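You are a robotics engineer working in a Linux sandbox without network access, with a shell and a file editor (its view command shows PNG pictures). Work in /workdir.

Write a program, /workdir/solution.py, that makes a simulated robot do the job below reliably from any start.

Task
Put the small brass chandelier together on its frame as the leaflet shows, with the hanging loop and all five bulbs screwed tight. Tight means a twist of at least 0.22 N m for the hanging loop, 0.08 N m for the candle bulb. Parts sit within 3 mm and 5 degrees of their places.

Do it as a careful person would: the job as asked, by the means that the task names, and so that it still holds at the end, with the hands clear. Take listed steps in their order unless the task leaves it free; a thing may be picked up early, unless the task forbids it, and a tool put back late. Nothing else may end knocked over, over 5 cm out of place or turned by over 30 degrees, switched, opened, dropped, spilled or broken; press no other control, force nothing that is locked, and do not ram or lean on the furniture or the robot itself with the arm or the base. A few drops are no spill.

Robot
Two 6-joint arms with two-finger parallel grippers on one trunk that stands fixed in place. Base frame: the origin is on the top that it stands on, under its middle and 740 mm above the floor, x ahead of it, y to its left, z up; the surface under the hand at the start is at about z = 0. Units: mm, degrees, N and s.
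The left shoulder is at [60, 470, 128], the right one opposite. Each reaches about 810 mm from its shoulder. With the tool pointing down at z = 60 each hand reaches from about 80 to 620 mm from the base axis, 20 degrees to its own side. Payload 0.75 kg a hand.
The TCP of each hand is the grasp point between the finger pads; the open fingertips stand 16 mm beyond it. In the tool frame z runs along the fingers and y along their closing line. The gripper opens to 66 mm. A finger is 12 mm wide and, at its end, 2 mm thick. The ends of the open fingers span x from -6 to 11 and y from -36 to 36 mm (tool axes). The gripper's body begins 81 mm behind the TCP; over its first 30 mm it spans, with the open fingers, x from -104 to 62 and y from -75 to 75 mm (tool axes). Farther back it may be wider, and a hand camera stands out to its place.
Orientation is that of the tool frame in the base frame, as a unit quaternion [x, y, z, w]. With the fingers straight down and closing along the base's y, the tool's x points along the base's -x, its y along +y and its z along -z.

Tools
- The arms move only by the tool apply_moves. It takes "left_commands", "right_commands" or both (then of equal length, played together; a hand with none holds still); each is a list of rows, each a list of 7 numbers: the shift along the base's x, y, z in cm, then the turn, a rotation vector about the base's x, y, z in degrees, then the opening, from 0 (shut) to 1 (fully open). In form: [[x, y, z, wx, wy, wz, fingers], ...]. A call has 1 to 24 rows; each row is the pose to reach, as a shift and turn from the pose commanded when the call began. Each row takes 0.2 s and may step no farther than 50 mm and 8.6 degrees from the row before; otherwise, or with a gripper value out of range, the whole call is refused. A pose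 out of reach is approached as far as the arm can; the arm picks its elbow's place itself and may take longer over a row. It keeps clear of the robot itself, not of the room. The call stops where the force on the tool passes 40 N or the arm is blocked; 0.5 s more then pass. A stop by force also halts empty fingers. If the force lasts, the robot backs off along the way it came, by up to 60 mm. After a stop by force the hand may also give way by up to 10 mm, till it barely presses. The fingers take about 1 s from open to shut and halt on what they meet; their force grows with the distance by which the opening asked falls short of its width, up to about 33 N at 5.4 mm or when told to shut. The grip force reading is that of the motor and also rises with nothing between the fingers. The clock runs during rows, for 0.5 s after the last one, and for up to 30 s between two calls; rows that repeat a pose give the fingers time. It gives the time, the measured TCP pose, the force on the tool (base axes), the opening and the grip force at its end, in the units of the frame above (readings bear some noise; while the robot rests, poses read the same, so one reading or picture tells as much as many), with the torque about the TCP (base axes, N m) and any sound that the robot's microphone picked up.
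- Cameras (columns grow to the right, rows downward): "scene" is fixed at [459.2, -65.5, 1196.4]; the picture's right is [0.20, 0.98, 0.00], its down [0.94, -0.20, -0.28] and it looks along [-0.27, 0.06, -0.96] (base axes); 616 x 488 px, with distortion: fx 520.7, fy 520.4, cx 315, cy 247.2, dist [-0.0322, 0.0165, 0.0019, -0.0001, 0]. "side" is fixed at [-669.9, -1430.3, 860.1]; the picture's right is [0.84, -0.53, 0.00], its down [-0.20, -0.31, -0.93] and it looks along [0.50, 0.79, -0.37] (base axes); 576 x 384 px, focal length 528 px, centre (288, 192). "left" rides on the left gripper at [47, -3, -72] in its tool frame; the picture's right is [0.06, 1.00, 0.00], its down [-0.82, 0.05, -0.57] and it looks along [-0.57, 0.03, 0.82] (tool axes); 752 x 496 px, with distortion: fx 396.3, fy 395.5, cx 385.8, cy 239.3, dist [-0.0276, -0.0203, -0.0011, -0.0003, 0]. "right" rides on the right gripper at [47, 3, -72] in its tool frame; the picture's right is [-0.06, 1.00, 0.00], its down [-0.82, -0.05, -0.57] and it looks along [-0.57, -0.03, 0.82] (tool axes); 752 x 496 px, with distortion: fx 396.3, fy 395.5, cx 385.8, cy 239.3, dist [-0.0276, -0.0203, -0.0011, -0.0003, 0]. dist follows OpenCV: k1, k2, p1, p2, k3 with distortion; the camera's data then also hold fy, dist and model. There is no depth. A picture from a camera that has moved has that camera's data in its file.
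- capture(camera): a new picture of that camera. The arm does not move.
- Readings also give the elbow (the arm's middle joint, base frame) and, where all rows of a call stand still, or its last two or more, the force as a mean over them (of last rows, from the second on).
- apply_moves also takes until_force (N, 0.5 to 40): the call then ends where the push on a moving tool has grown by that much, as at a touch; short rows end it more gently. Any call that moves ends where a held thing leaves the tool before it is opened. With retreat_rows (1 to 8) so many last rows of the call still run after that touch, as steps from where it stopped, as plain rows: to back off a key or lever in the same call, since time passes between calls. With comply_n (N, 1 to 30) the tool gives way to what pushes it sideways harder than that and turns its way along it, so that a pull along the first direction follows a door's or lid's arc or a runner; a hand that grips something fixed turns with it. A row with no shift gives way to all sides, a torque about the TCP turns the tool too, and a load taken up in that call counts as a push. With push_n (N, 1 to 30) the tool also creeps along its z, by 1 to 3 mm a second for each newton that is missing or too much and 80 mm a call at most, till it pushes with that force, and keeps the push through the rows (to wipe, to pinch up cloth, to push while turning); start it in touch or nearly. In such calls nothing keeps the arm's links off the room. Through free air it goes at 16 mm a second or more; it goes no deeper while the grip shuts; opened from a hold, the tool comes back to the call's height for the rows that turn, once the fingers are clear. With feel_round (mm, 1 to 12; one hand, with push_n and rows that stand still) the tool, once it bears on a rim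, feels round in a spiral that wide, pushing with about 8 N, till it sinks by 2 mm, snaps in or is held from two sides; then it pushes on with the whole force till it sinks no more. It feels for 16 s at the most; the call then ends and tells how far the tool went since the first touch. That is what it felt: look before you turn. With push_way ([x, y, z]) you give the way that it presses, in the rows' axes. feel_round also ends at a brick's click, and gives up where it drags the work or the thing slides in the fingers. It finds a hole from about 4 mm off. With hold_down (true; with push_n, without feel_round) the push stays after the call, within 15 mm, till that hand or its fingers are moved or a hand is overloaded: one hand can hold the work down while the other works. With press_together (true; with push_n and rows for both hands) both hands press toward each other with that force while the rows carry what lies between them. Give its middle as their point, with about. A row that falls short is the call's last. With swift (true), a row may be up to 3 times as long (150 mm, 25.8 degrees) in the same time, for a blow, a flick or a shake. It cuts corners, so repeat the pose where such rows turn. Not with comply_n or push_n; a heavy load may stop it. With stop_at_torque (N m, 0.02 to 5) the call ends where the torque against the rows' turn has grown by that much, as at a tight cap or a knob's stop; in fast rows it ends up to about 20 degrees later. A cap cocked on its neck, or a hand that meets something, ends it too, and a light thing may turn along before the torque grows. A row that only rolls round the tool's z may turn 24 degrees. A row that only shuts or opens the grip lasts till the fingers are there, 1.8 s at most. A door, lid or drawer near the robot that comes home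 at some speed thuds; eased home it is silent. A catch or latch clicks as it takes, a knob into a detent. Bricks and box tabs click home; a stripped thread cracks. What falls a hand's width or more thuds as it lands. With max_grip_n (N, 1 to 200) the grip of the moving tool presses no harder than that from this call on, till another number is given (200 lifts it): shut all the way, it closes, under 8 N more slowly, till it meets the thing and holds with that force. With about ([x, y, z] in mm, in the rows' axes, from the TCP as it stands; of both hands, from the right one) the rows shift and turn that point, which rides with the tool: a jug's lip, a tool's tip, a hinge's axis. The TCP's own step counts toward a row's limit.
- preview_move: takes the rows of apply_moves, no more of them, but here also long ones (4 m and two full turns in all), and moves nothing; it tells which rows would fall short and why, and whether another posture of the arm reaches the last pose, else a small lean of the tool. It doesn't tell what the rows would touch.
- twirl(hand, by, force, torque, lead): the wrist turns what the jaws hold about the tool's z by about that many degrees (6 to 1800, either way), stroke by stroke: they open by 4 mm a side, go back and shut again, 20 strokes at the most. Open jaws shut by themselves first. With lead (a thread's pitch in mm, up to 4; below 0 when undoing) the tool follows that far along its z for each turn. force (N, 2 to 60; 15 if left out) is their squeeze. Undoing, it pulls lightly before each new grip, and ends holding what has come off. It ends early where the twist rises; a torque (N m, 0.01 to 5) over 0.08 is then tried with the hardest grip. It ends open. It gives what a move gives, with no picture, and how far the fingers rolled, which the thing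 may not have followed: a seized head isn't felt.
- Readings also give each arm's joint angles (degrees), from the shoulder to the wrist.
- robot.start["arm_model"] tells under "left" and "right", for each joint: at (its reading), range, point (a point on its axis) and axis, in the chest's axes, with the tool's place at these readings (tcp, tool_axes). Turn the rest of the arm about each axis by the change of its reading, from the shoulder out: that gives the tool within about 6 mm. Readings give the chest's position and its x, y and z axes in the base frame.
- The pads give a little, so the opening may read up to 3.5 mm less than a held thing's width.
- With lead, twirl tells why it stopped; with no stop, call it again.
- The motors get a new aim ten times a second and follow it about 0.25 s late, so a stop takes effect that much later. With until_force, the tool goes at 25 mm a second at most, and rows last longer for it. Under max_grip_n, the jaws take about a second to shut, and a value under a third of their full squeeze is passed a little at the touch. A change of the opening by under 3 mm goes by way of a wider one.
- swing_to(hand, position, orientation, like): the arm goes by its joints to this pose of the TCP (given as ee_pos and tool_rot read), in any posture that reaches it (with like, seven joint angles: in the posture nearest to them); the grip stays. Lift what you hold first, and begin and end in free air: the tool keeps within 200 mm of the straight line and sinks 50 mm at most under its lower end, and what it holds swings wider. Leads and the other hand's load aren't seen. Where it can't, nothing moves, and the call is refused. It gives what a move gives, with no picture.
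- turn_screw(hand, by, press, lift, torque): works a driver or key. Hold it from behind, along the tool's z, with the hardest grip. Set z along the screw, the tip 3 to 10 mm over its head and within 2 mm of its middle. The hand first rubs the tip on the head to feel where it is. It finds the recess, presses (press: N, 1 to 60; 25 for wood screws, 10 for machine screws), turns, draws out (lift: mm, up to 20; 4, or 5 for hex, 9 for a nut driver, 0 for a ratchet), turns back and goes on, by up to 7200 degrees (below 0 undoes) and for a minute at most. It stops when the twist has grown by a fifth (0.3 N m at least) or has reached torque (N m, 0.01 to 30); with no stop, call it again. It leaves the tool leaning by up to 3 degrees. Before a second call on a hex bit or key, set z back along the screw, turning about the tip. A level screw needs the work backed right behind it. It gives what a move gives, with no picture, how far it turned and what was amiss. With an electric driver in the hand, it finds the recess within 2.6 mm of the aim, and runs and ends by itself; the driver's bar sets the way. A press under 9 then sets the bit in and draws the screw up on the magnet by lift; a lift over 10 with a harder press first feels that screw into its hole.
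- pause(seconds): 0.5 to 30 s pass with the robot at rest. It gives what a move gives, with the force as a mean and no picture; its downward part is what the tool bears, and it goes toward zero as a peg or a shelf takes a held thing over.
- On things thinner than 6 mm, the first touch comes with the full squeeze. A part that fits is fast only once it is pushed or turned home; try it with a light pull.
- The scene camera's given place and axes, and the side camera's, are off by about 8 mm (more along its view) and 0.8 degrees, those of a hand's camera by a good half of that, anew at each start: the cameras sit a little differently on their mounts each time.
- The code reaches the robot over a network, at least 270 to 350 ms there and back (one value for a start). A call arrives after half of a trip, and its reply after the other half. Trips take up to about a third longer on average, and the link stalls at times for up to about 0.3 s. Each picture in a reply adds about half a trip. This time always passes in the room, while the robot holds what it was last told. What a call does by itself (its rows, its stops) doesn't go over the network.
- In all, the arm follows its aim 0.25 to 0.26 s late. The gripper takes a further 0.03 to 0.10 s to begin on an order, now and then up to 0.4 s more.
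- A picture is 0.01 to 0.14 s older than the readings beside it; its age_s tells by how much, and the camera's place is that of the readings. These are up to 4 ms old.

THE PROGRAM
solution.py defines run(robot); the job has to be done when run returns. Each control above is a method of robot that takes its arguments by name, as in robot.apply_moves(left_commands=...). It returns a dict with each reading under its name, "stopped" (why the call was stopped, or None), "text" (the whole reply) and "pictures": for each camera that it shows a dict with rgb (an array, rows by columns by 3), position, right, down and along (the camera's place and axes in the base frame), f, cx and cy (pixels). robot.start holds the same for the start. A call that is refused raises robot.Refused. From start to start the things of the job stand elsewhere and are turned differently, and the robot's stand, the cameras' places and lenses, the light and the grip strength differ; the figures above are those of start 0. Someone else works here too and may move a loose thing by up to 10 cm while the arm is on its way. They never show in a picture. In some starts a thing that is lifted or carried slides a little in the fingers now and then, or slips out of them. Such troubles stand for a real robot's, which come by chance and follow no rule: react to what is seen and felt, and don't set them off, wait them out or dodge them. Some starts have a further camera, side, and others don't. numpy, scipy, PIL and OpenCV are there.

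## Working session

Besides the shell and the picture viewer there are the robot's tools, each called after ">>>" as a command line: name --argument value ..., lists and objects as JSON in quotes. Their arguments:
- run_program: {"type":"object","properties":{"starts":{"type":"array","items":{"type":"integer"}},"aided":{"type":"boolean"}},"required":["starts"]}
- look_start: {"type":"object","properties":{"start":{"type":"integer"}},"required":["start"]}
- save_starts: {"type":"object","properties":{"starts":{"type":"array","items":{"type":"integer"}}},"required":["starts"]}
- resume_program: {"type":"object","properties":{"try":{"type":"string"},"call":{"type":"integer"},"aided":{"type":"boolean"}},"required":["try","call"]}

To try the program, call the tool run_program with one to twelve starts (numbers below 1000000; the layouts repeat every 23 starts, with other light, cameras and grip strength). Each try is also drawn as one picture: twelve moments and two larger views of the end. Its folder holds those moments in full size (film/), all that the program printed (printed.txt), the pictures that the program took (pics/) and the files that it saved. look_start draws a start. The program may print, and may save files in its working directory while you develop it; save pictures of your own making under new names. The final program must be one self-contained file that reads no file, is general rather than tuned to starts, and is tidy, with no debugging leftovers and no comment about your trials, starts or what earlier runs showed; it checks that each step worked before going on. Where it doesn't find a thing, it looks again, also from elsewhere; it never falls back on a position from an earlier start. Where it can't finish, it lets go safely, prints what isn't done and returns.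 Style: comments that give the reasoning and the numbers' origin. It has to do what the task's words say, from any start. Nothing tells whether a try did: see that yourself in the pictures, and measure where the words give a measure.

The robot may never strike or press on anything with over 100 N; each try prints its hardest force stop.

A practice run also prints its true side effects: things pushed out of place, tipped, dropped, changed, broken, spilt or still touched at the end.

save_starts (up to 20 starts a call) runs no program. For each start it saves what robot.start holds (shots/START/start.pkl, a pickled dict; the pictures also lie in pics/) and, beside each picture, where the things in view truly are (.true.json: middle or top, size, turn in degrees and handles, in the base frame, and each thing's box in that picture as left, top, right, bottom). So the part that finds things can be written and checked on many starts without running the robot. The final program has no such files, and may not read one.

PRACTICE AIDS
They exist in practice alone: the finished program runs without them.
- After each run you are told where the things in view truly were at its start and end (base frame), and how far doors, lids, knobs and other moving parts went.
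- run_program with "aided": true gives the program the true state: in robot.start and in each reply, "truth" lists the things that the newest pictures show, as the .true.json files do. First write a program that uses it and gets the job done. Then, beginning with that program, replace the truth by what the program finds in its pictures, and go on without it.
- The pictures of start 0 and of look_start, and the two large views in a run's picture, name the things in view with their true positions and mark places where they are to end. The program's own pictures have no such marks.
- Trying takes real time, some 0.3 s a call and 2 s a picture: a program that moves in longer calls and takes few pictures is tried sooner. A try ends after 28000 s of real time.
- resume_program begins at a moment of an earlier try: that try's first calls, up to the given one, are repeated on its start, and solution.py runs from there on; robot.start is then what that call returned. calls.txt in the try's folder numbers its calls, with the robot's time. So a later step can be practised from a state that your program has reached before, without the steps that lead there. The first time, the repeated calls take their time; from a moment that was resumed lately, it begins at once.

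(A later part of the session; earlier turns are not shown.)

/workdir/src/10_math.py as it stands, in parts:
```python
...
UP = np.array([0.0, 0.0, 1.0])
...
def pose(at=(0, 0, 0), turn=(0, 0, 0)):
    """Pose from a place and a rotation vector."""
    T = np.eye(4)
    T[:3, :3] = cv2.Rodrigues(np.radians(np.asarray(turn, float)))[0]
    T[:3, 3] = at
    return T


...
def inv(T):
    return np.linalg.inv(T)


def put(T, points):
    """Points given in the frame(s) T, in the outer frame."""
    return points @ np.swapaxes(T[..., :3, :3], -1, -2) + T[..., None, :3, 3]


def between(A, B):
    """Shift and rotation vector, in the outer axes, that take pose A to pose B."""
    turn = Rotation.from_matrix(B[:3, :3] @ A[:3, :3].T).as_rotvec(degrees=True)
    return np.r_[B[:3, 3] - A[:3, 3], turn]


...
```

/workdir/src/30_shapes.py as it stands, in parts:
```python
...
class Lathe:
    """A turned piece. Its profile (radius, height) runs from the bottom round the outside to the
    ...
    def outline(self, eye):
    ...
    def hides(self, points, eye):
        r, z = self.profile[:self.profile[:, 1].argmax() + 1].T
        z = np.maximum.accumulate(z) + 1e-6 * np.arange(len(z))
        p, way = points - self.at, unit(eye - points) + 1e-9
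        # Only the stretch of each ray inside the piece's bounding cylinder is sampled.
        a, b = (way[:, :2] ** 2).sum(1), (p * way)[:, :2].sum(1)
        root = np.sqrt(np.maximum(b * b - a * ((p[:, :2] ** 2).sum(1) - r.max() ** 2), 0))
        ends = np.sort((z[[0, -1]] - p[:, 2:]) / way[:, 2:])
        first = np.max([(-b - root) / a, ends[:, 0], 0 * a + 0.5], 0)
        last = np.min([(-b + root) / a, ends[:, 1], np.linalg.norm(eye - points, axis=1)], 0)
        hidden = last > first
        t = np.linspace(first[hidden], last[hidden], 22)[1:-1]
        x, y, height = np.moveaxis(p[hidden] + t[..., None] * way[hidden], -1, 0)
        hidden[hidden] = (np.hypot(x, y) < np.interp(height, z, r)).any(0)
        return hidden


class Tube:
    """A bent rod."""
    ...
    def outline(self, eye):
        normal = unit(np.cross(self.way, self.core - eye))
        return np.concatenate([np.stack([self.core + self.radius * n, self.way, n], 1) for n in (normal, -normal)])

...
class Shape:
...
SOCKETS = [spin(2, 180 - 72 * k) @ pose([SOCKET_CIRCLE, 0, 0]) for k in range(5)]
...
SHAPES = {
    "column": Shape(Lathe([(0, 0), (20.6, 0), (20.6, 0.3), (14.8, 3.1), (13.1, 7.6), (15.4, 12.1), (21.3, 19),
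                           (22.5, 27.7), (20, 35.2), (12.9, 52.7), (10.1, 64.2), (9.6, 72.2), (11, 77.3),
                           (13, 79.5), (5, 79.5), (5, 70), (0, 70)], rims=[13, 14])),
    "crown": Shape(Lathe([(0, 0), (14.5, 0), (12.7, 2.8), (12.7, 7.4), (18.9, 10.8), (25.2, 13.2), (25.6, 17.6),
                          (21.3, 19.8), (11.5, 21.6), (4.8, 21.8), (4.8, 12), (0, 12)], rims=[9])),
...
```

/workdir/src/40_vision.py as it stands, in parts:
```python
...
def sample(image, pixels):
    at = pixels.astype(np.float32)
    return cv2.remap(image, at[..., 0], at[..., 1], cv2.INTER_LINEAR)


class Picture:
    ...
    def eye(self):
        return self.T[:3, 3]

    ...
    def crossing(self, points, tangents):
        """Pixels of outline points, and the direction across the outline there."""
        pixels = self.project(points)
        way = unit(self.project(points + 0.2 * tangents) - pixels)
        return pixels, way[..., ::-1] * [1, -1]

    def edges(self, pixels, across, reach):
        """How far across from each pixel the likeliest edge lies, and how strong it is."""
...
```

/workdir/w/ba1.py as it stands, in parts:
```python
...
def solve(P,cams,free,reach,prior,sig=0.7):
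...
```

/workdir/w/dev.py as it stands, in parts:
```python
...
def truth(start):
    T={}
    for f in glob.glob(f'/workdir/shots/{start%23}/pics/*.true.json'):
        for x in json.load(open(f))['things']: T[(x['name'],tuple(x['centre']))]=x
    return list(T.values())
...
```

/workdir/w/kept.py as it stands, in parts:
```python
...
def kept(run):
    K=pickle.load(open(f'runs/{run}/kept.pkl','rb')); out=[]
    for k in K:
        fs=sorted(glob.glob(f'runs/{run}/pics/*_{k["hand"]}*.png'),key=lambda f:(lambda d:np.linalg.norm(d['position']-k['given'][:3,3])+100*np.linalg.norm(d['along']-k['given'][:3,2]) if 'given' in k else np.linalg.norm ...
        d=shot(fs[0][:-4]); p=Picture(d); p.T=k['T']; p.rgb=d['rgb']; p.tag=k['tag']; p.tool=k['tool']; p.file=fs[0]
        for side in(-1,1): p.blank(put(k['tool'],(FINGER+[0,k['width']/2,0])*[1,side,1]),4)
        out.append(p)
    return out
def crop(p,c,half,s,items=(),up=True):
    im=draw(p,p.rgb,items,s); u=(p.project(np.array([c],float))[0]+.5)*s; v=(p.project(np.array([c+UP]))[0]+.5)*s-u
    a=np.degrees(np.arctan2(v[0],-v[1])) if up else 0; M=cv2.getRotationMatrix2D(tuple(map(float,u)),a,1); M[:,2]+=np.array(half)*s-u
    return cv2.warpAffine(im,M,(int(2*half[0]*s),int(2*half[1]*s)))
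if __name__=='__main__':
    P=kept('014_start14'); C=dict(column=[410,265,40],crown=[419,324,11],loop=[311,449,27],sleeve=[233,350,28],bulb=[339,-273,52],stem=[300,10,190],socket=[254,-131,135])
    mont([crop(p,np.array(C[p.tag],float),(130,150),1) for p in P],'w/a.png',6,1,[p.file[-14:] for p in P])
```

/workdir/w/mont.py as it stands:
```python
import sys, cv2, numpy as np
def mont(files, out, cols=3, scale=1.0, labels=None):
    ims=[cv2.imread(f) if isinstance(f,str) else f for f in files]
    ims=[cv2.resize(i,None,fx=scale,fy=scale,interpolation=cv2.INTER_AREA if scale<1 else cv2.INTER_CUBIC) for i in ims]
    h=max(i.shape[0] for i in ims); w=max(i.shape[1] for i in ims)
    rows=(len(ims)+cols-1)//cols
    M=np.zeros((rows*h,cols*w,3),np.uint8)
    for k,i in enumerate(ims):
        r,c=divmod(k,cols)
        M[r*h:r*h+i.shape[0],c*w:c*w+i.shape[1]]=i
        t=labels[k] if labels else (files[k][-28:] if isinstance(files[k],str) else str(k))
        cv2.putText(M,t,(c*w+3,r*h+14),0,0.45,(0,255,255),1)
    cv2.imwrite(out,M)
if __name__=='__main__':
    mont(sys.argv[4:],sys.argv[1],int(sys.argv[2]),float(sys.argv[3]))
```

View /workdir/w/a.png

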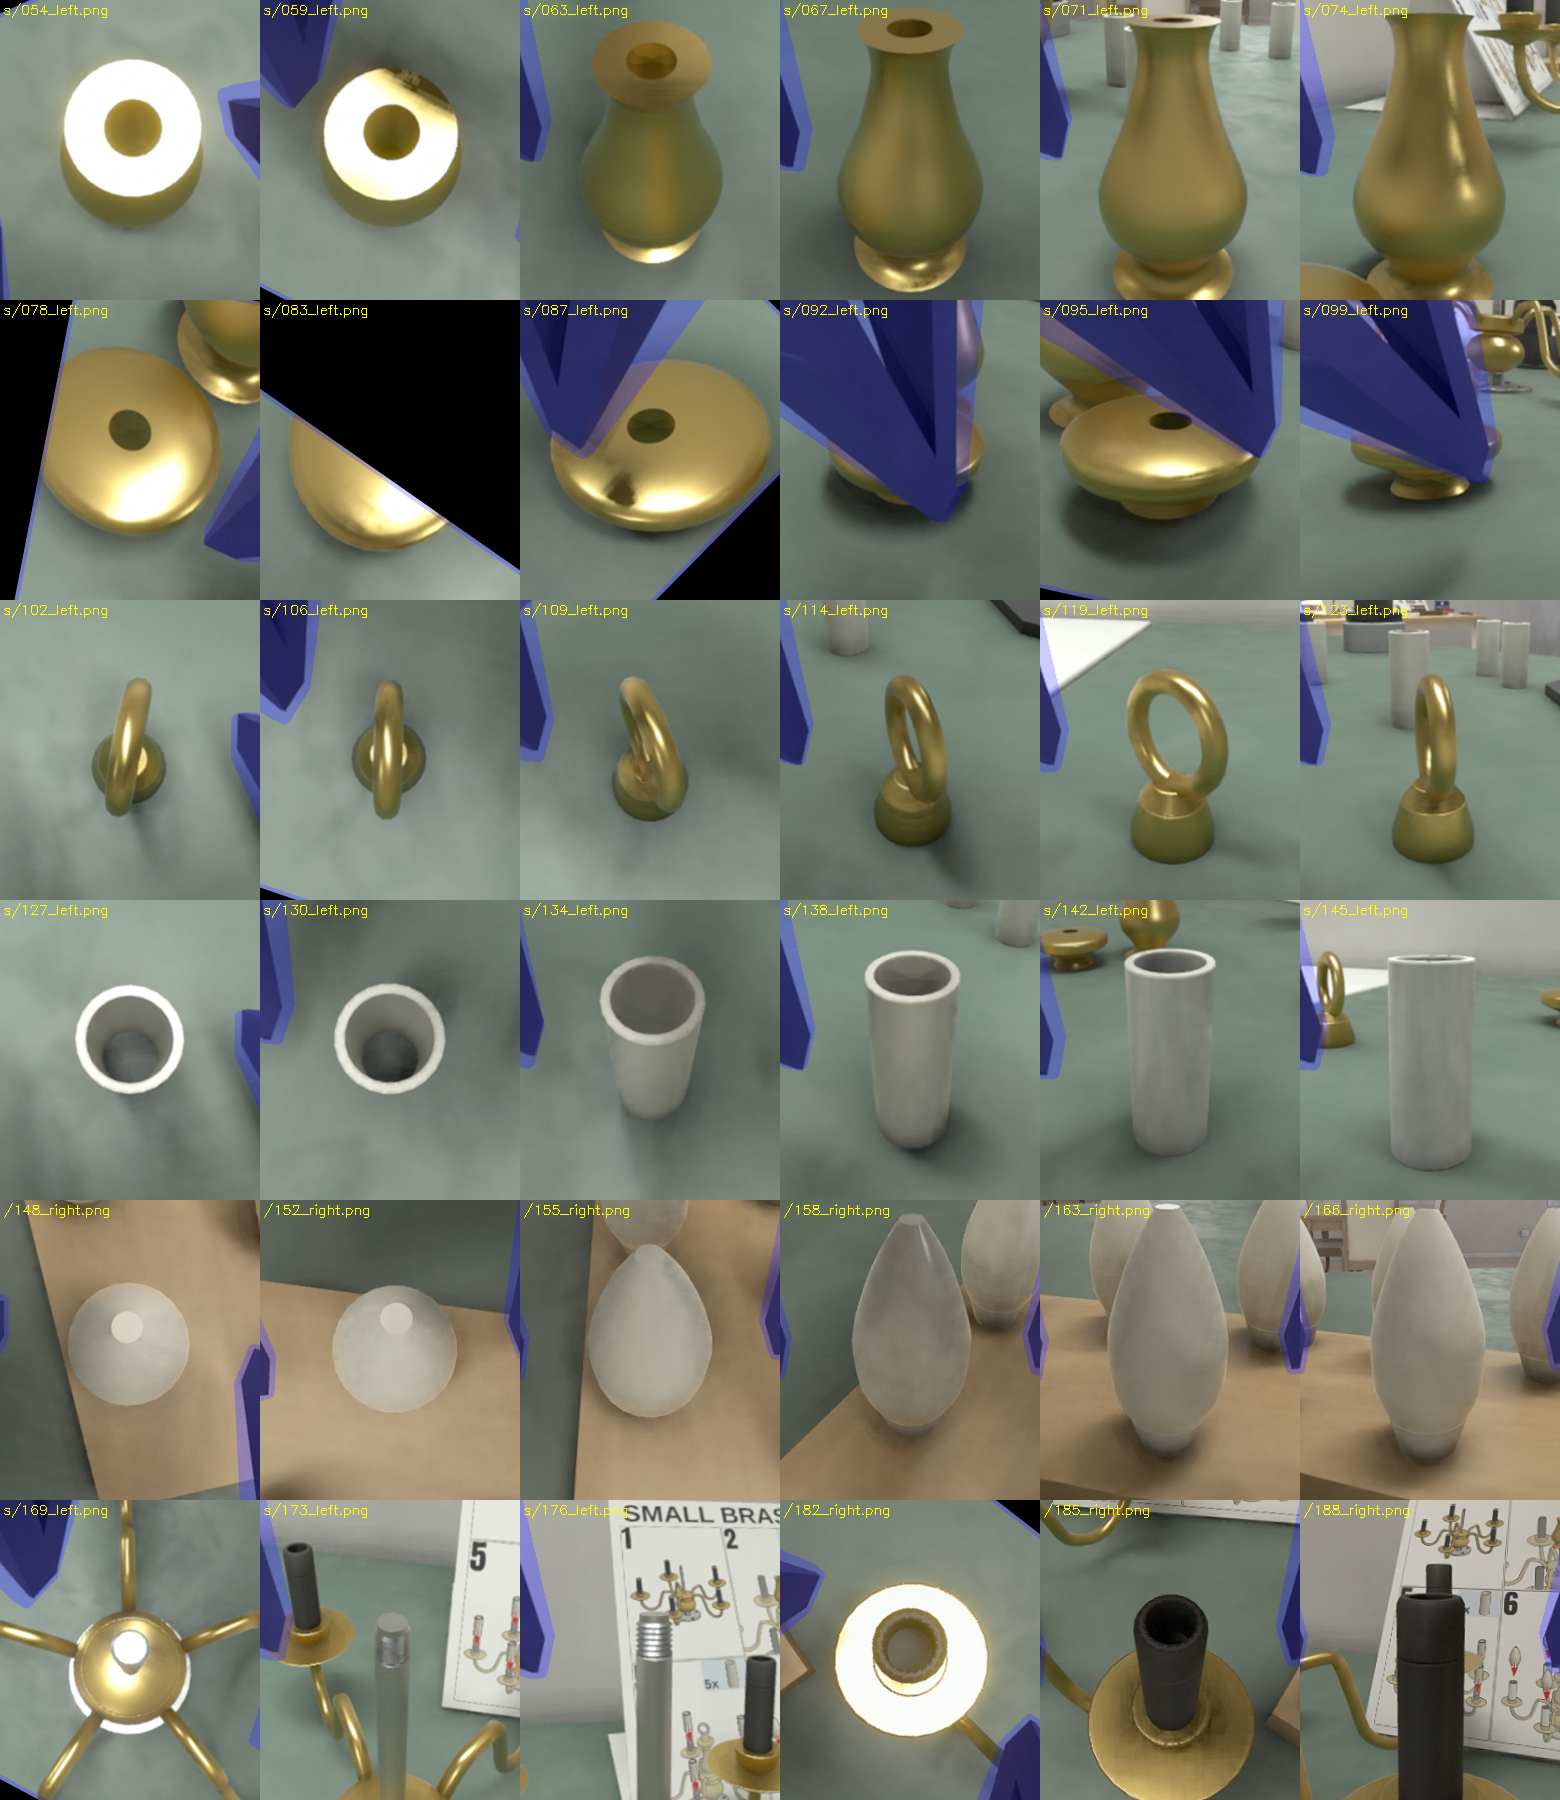

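```bash
cd /workdir; export OMP_NUM_THREADS=1; cat > w/prof.py <<'E'
from kept import *
def refine(P,build,x0,sd,T0,reaches=(8,6,4,3,3,2),free=None,others=()):
    """x: shape params; T0: list of poses (index p.k)"""
    n=len(x0); nT=len(T0); free=free or [[2,2,.05,.05,.05,5]]*nT
    SD=np.r_[sd,np.ravel(free),np.tile([.3,.3,.3,.08,.08,.08],len(P))]; X=np.zeros(len(SD)); C0=[p.T.copy() for p in P]
    Tk=lambda X,k:T0[k]@pose(X[n+6*k:n+6*k+3],X[n+6*k+3:n+6*k+6])
    def cam(X,i): o=n+6*nT+6*i; P[i].T=C0[i]@pose(X[o:o+3],X[o+3:o+6])
    def line(sh,X,i):
        cam(X,i); p=P[i]; T=Tk(X,p.k); eye=put(inv(T),p.eye[None])[0]
        L=np.concatenate([pc.outline(eye) for pc in sh.pieces])@T[:3,:3].T; L[:,0]+=T[:3,3]; return p.crossing(L[:,0],L[:,1])
    for reach in reaches:
        sh=build(x0+X[:n]); E=[]; W=[]; N=[]
        for i,p in enumerate(P):
            cam(X,i); pts,t=p.outline(sh,Tk(X,p.k),others,2); u,nn=p.crossing(pts,t); d,st=p.edges(u,nn,reach)
            E.append(u+d[:,None]*nn); N.append(nn); W.append(np.clip((st-2)/8,0,1)/(1+(d/max(.7,reach/4))**2)**2*(sample(p.free,u[None])[0]>.9))
        def res(sh,X,i):
            u,nn=line(sh,X,i); k=cKDTree(np.c_[u,3*(nn[:,0]**2-nn[:,1]**2),6*nn[:,0]*nn[:,1]]).query(np.c_[E[i],3*(N[i][:,0]**2-N[i][:,1]**2),6*N[i][:,0]*N[i][:,1]])[1]
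            return ((E[i]-u[k])*nn[k]).sum(1)*np.sign((nn[k]*N[i]).sum(1))
        r=[res(sh,X,i) for i in range(len(P))]; J=[np.zeros((len(a),len(X))) for a in r]
        for j in range(len(X)):
            D=np.zeros(len(X)); D[j]=min(.1,SD[j]); s2=build(x0+(X+D)[:n]) if j<n else sh
            for i in (range(len(P)) if j<n+6*nT else [(j-n-6*nT)//6]): J[i][:,j]=np.clip(res(s2,X+D,i)-r[i],-1,1)/D[j]
        w=np.concatenate(W); J=np.vstack(J); r=np.concatenate(r); H=J.T@(J*w[:,None])+np.diag(1/SD**2)
        X=X+np.linalg.solve(H,-J.T@(w*r)-X/SD**2); print(reach,'rms',np.sqrt((w*r*r).sum()/w.sum()).round(2),'w',w.mean().round(2),end='; ')
    for i in range(len(P)): cam(X,i)
    print(); return x0+X[:n],[Tk(X,k) for k in range(nT)],np.sqrt(np.diag(inv(H)))[:n]
def lathe(prof,rims,sd):
    prof=np.array(prof,float); sd=np.array(sd,float); m=sd>0
    def b(x): p=prof.copy(); p[m]=x; return p
    return prof[m],sd[m],b
if __name__=='__main__':
    A=kept('014_start14'); kind=sys.argv[1]; P=[p for p in A if p.tag==kind]
    for p in P: p.k=0
    C=dict(column=pose([410,265,0]),crown=pose([419,324,0]),loop=pose([311,449,0],[0,0,-124]),sleeve=pose([233,350,0]),bulb=pose([339,-273,8]),stem=pose([300,10,0]),socket=pose([300,10,0])@SOCKETS[4])
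    a,z,f=(1,0),(0,1),(1,1); o=(0,0); extra=lambda x:[]; ex=[]; exs=[]; oth=[]
    if kind=='column':
        pr=[(0,0),(20,0),(20,.4),(16.5,2),(14,4.5),(13.2,7.5),(14.5,11),(18,15),(21,19.5),(22.4,24),(22.4,28),(21,33),(17.5,42),(13.5,52),(11,60),(9.8,66),(9.6,72),(10.8,77),(13,79.5),(5,79.5),(5,70),(0,70)]; rims=[18,19]
        sd=[o,o,f]+[f]+[a]*14+[f,f,o,o]
    if kind=='crown':
        pr=[(0,0),(14.5,0),(12.7,2.8),(12.7,7.4),(18.9,10.8),(24,12.6),(25.8,15),(25.2,17.6),(21.3,19.8),(11.5,21.6),(4.8,21.8),(4.8,12),(0,12)]; rims=[10]; sd=[o,a,a,a,z,f,a,f,z,z,f,o,o]; oth=[(SHAPES['column'],C['column'])]
    if kind=='loop':
        pr=[(0,0),(12.6,0),(11.8,5),(10.3,10),(8.6,14),(4,17),(0,17.6)]; rims=[4]; sd=[o,a,a,a,f,z,o]; ex=[16.5,34.5,3.2]; exs=[1,1,1]
        extra=lambda x:[Tube([(x[0]*np.cos(a),0,x[1]+x[0]*np.sin(a)) for a in np.linspace(0,2*np.pi,41)],x[2])]
    if kind=='sleeve': pr=[(0,0),(12,0),(12,57),(9.8,57),(9.8,45),(0,45)]; rims=[2,3]; sd=[o,a,f,f,o,o]
    if kind=='bulb':
        pr=[(0,14),(9.2,14),(9.6,17),(11,20),(13.4,25),(16,32),(17.2,39),(17.3,46),(16.2,54),(13.8,63),(11,71),(7.5,79),(3,88),(0,88.01)]; rims=[12]; sd=[o,a,a,a,a,a,a,a,a,a,a,a,f,o]
    if kind=='stem': pr=[(0,100),(4.9,100),(4.9,190),(4.9,198.2),(3.9,200.5),(0,200.51)]; rims=[4]; sd=[o,a,a,f,f,o]
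    if kind=='socket': pr=[(0,93),(9,93),(9,147.5),(7.5,149.7),(6.3,149.71),(6.3,140),(0,140)]; rims=[3,4]; sd=[o,a,f,f,f,o,o]
    x0,sd,b=lathe(pr,rims,sd); m=len(x0)
    def build(x):
        p=b(x[:m]); 
        if kind in('bulb','stem'): p[-1,1]=p[-2,1]
        return Shape(Lathe(p,rims),*extra(x[m:]))
    x,T,s=refine(P,build,np.r_[x0,ex],np.r_[sd,exs],[C[kind]],others=oth)
    print([tuple(v) for v in b(x[:m]).round(1).tolist()],x[m:],'\nsd',s,'\npose',between(C[kind],T[0]))
    sh=build(x); c=put(T[0],sh.middle[None])[0]+(UP*35 if kind=='stem' else 0)
    mont([crop(p,c,(110,170),1.5,[(sh,T[0])]) for p in P],f'w/p_{kind}.png',6,.8)
E
for k in column crown loop; do python3 w/prof.py $k; done > w/o1.txt 2>&1 & for k in sleeve bulb stem socket; do python3 w/prof.py $k; done; wait; cat w/o1.txt; python3 w/mont.py w/a.png 1 1 w/p_{column,crown,loop,bulb}.png
```

```text
8 rms 1.17 w 0.34; 6 rms 0.55 w 0.55; 4 rms 0.32 w 0.58; 3 rms 0.26 w 0.55; 3 rms 0.26 w 0.55; 2 rms 0.25 w 0.54; 
[(0.0, 0.0), (12.0, 0.0), (11.8, 56.6), (9.5, 56.6), (9.8, 45.0), (0.0, 45.0)] [] 
sd [0.03 0.02 0.08 0.02 0.08] 
pose [-0.06  0.14 -0.03  0.    0.02  0.01]
8 rms 1.41 w 0.3; 6 rms 0.6 w 0.61; 4 rms 0.39 w 0.61; 3 rms 0.32 w 0.57; 3 rms 0.31 w 0.57; 2 rms 0.3 w 0.56; 
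[(0.0, 14.0), (9.7, 14.0), (10.3, 17.0), (11.3, 20.0), (12.9, 25.0), (15.8, 32.0), (16.9, 39.0), (17.1, 46.0), (16.4, 54.0), (13.8, 63.0), (11.0, 71.0), (7.2, 79.0), (2.9, 87.1), (0.0, 88.0)] [] 
sd [0.12 0.15 0.12 0.12 0.08 0.06 0.04 0.03 0.05 0.06 0.08 0.04 0.15] 
pose [-0.17 -0.79 -0.01 -0.   -0.01  0.  ]
8 rms 0.94 w 0.45; 6 rms 0.34 w 0.68; 4 rms 0.22 w 0.7; 3 rms 0.19 w 0.69; 3 rms 0.19 w 0.69; 2 rms 0.18 w 0.68; 
[(0.0, 100.0), (4.8, 100.0), (4.9, 190.0), (4.9, 197.8), (4.1, 200.4), (0.0, 200.5)] [] 
sd [0.05 0.03 0.06 0.5  0.04 0.28] 
pose [-0.14 -0.35 -0.    0.02 -0.   -0.02]
8 rms 0.91 w 0.51; 6 rms 0.45 w 0.67; 4 rms 0.33 w 0.71; 3 rms 0.27 w 0.67; 3 rms 0.26 w 0.68; 2 rms 0.25 w 0.68; 
[(0.0, 93.0), (9.2, 93.0), (9.1, 148.3), (7.7, 150.3), (6.2, 150.4), (6.3, 140.0), (0.0, 140.0)] [] 
sd [0.04 0.03 0.18 0.03 0.12 0.04 0.11] 
pose [-0.34 -0.23 -0.01  0.01  0.01  0.  ]
8 rms 1.16 w 0.41; 6 rms 0.57 w 0.66; 4 rms 0.34 w 0.65; 3 rms 0.27 w 0.62; 3 rms 0.27 w 0.63; 2 rms 0.26 w 0.61; 
[(0.0, 0.0), (20.0, 0.0), (19.9, 0.3), (16.0, 1.7), (14.0, 4.5), (14.1, 7.5), (14.3, 11.0), (19.2, 15.0), (21.7, 19.5), (22.6, 24.0), (22.7, 28.0), (21.4, 33.0), (17.5, 42.0), (13.7, 52.0), (11.6, 60.0), (10.2, 66.0), (9.8, 72.0), (10.9, 77.0), (13.0, 79.8), (5.4, 79.8), (5.0, 70.0), (0.0, 70.0)] [] 
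sd [0.75 0.77 0.63 0.81 0.55 0.3  0.15 0.09 0.05 0.05 0.03 0.06 0.07 0.06 0.06 0.07 0.07 0.09 0.02 0.1  0.02 0.1 ] 
pose [ 0.12  0.52 -0.    0.03  0.03  0.  ]
8 rms 1.34 w 0.17; 6 rms 0.71 w 0.27; 4 rms 0.47 w 0.28; 3 rms 0.37 w 0.25; 3 rms 0.36 w 0.26; 2 rms 0.33 w 0.26; 
[(0.0, 0.0), (15.5, 0.0), (12.6, 2.8), (12.3, 7.4), (18.9, 9.9), (23.7, 13.0), (25.8, 15.0), (25.7, 18.2), (21.3, 20.7), (11.5, 21.6), (5.5, 21.8), (4.8, 12.0), (0.0, 12.0)] [] 
sd [0.15 0.91 0.77 0.31 0.76 0.62 0.06 0.06 0.15 0.19 1.   0.04 0.15] 
pose [ 0.19  0.28 -0.01  0.   -0.01 -0.  ]
8 rms 1.23 w 0.33; 6 rms 0.85 w 0.37; 4 rms 0.6 w 0.34; 3 rms 0.46 w 0.31; 3 rms 0.45 w 0.33; 2 rms 0.4 w 0.34; 
[(0.0, 0.0), (13.0, 0.0), (12.0, 5.0), (10.6, 10.0), (9.5, 13.0), (4.0, 18.6), (0.0, 17.6)] [16.01 33.68  3.26] 
sd [0.03 0.07 0.07 0.04 0.17 0.29 0.04 0.13 0.02] 
pose [-0.03 -0.12 -0.    0.02 -0.02 -0.63]
```

View /workdir/w/a.png

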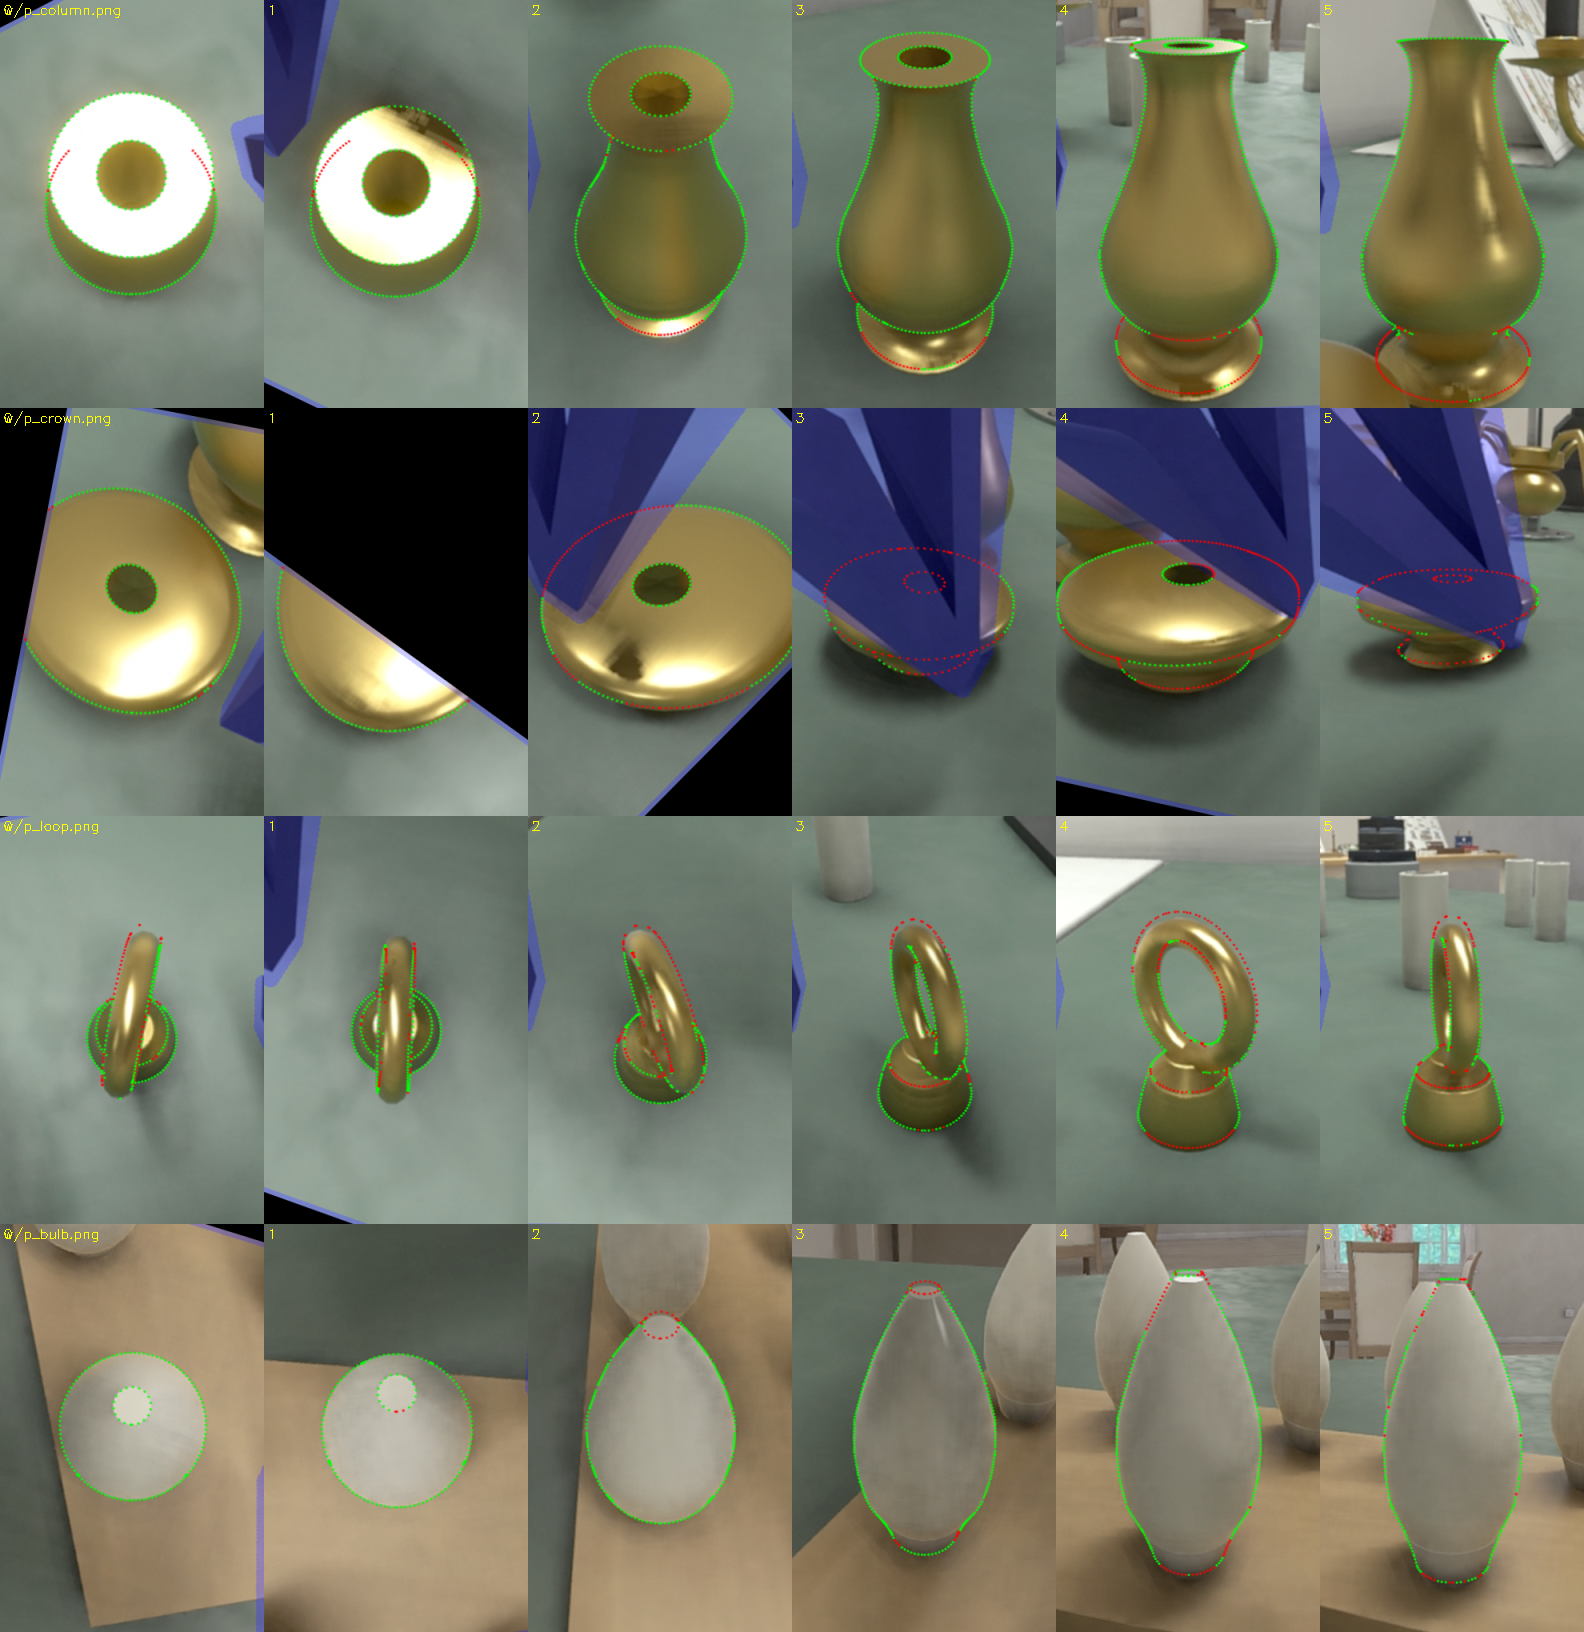

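```bash
cd /workdir; export OMP_NUM_THREADS=1; python3 - <<'E'
p='src/30_shapes.py'; s=open(p).read()
s=s.replace("t = np.linspace(first[hidden], last[hidden], 22)[1:-1]","t = first[hidden] + np.linspace(0.03, 0.999, 20)[:, None] * (last - first)[hidden]")
open(p,'w').write(s)
p='w/prof.py'; s=open(p).read()
s=s.replace("for p in P: p.k=0","for p in P: p.k=0; p.T[2,3]+=1.45")
a=s.index("    if kind=='column':"); b=s.index("    x0,sd,b=lathe")
s=s[:a]+'''    if kind=='column':
        pr=[(0,0),(20,0),(20,.8),(16.5,3),(14,6),(13.2,9),(14.5,12.5),(19,16.5),(21.6,21),(22.6,25.5),(22.6,29.5),(21.4,34.5),(17.5,43.5),(13.7,53.5),(11.5,61.5),(10.2,67.5),(9.8,73.5),(10.9,78.5),(13,81.3),(5.4,81.3),(5.4,70),(0,70)]; rims=[18,19]
        sd=[o,a,f]+[f]+[a]*14+[f,f,o,o]
    if kind=='crown':
        pr=[(0,0),(15.5,0),(12.7,4),(12.4,8.5),(18.9,11.5),(24,14.3),(25.8,16.5),(25.6,19.4),(21.3,22),(11.5,23),(5.5,23.3),(5.5,12),(0,12)]; rims=[10]; sd=[o,a,a,a,z,f,a,f,z,z,f,o,o]; oth=[(SHAPES['column'],C['column'])]
    if kind=='loop':
        pr=[(0,0),(13,0),(12,6.5),(10.6,11.5),(9.8,13.5),(4,19),(0,19)]; rims=[4]; sd=[o,a,a,a,f,z,o]; ex=[15.2,34.5,3.2]; exs=[1,1,1]
        extra=lambda x:[Tube([(x[0]*np.cos(a),0,x[1]+x[0]*np.sin(a)) for a in np.linspace(0,2*np.pi,41)],x[2])]
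    if kind=='sleeve': pr=[(0,0),(12,0),(12,58),(9.5,58),(9.5,45),(0,45)]; rims=[2,3]; sd=[o,a,f,f,o,o]
    if kind=='bulb':
        pr=[(0,14),(9.2,14),(9.9,17),(11,21),(12.5,25),(15.3,32),(16.8,39),(17.1,46),(16.6,54),(14.3,63),(11.5,71),(7.9,79),(3,88),(0,88.01)]; rims=[12]; sd=[o,a,a,a,a,a,a,a,a,a,a,a,f,o]
    if kind=='stem': pr=[(0,100),(4.9,100),(4.9,190),(4.9,199.2),(4.1,201.9),(0,201.91)]; rims=[4]; sd=[o,a,a,f,f,o]
    if kind=='socket': pr=[(0,95),(9.1,95),(9.1,149.7),(7.7,151.7),(6.2,151.71),(6.2,140),(0,140)]; rims=[3,4]; sd=[o,a,f,f,f,o,o]
'''+s[b:]
s=s.replace("reaches=(8,6,4,3,3,2)","reaches=(8,8,6,6,4,3,2)")
open(p,'w').write(s)
E
for k in column crown; do python3 w/prof.py $k; done > w/o1.txt 2>&1 & for k in loop sleeve bulb ; do python3 w/prof.py $k; done; wait; cat w/o1.txt; python3 w/mont.py w/a.png 1 .9 w/p_{column,crown,loop}.png; python3 -c "
import sys; sys.path.insert(0,'w')
from dev import *
for t in truth(14): print(t['name'],t['size'],t['foot_top_z'])" | sort -u
```

```text
8 rms 1.13 w 0.44; 8 rms 0.75 w 0.66; 6 rms 0.57 w 0.67; 6 rms 0.54 w 0.69; 4 rms 0.43 w 0.61; 3 rms 0.36 w 0.54; 2 rms 0.34 w 0.53; 
[(0.0, 0.0), (12.8, 0.0), (12.5, 6.5), (10.4, 11.5), (9.9, 13.3), (4.0, 20.7), (0.0, 19.0)] [15.44 33.87  3.28] 
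sd [0.04 0.05 0.11 0.03 0.1  0.17 0.03 0.08 0.01] 
pose [-0.1  -0.16 -0.03 -0.02 -0.06 -0.28]
8 rms 1.03 w 0.43; 8 rms 0.54 w 0.65; 6 rms 0.41 w 0.64; 6 rms 0.4 w 0.65; 4 rms 0.32 w 0.61; 3 rms 0.26 w 0.56; 2 rms 0.25 w 0.55; 
[(0.0, 0.0), (12.0, 0.0), (11.8, 57.8), (9.5, 57.8), (9.5, 45.0), (0.0, 45.0)] [] 
sd [0.03 0.02 0.07 0.02 0.06] 
pose [ 0.12  0.15 -0.03  0.01 -0.01 -0.02]
8 rms 1.35 w 0.34; 8 rms 0.49 w 0.78; 6 rms 0.35 w 0.79; 6 rms 0.35 w 0.8; 4 rms 0.3 w 0.73; 3 rms 0.27 w 0.67; 2 rms 0.26 w 0.65; 
[(0.0, 14.0), (9.1, 14.0), (9.9, 17.0), (11.1, 21.0), (12.3, 25.0), (15.3, 32.0), (16.8, 39.0), (17.1, 46.0), (16.7, 54.0), (14.3, 63.0), (11.5, 71.0), (8.0, 79.0), (3.0, 87.6), (0.0, 88.0)] [] 
sd [0.13 0.13 0.12 0.1  0.08 0.06 0.04 0.03 0.05 0.06 0.07 0.03 0.12] 
pose [-0.11 -0.83 -0.01  0.   -0.01  0.  ]
8 rms 1.15 w 0.46; 8 rms 0.57 w 0.77; 6 rms 0.38 w 0.79; 6 rms 0.36 w 0.82; 4 rms 0.28 w 0.78; 3 rms 0.25 w 0.73; 2 rms 0.24 w 0.72; 
[(0.0, 0.0), (19.9, 0.0), (19.6, 0.4), (16.6, 3.1), (14.5, 6.0), (13.9, 9.0), (13.9, 12.5), (18.6, 16.5), (21.4, 21.0), (22.4, 25.5), (22.7, 29.5), (21.5, 34.5), (17.7, 43.5), (13.8, 53.5), (11.7, 61.5), (10.2, 67.5), (9.7, 73.5), (10.6, 78.5), (12.9, 81.7), (5.4, 81.7), (5.4, 70.0), (0.0, 70.0)] [] 
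sd [0.04 0.53 0.55 0.68 0.73 0.49 0.37 0.71 0.09 0.05 0.05 0.03 0.06 0.07 0.06 0.06 0.07 0.07 0.09 0.02 0.09 0.02 0.09] 
pose [ 0.12  0.72 -0.04  0.03  0.02 -0.  ]
8 rms 1.01 w 0.28; 8 rms 0.68 w 0.38; 6 rms 0.5 w 0.39; 6 rms 0.47 w 0.4; 4 rms 0.38 w 0.36; 3 rms 0.32 w 0.32; 2 rms 0.3 w 0.31; 
[(0.0, 0.0), (14.2, 0.0), (11.6, 4.0), (12.1, 8.5), (18.9, 11.1), (22.9, 14.4), (25.7, 16.5), (25.7, 19.9), (21.3, 22.8), (11.5, 23.0), (5.5, 23.7), (5.5, 12.0), (0.0, 12.0)] [] 
sd [0.09 0.34 0.55 0.16 0.23 0.25 0.05 0.06 0.13 0.17 1.   0.03 0.11] 
pose [ 0.22  0.53 -0.03  0.01 -0.01  0.  ]
brass column [47.0, 47.0, 82.0] [0.0, 82.0]
brass crown [54.0, 54.0, 24.0] [0.0, 24.0]
bulb holder [180.0, 115.0, 22.0] [0.0, 22.0]
candle bulb [34.0, 34.0, 88.0] [8.0, 96.0]
candle sleeve [24.0, 24.0, 57.0] [0.0, 57.0]
hanging loop [40.0, 27.0, 54.0] [0.0, 54.0]
leaflet [420.0, 193.0, 265.0] [0.0, 265.0]
```

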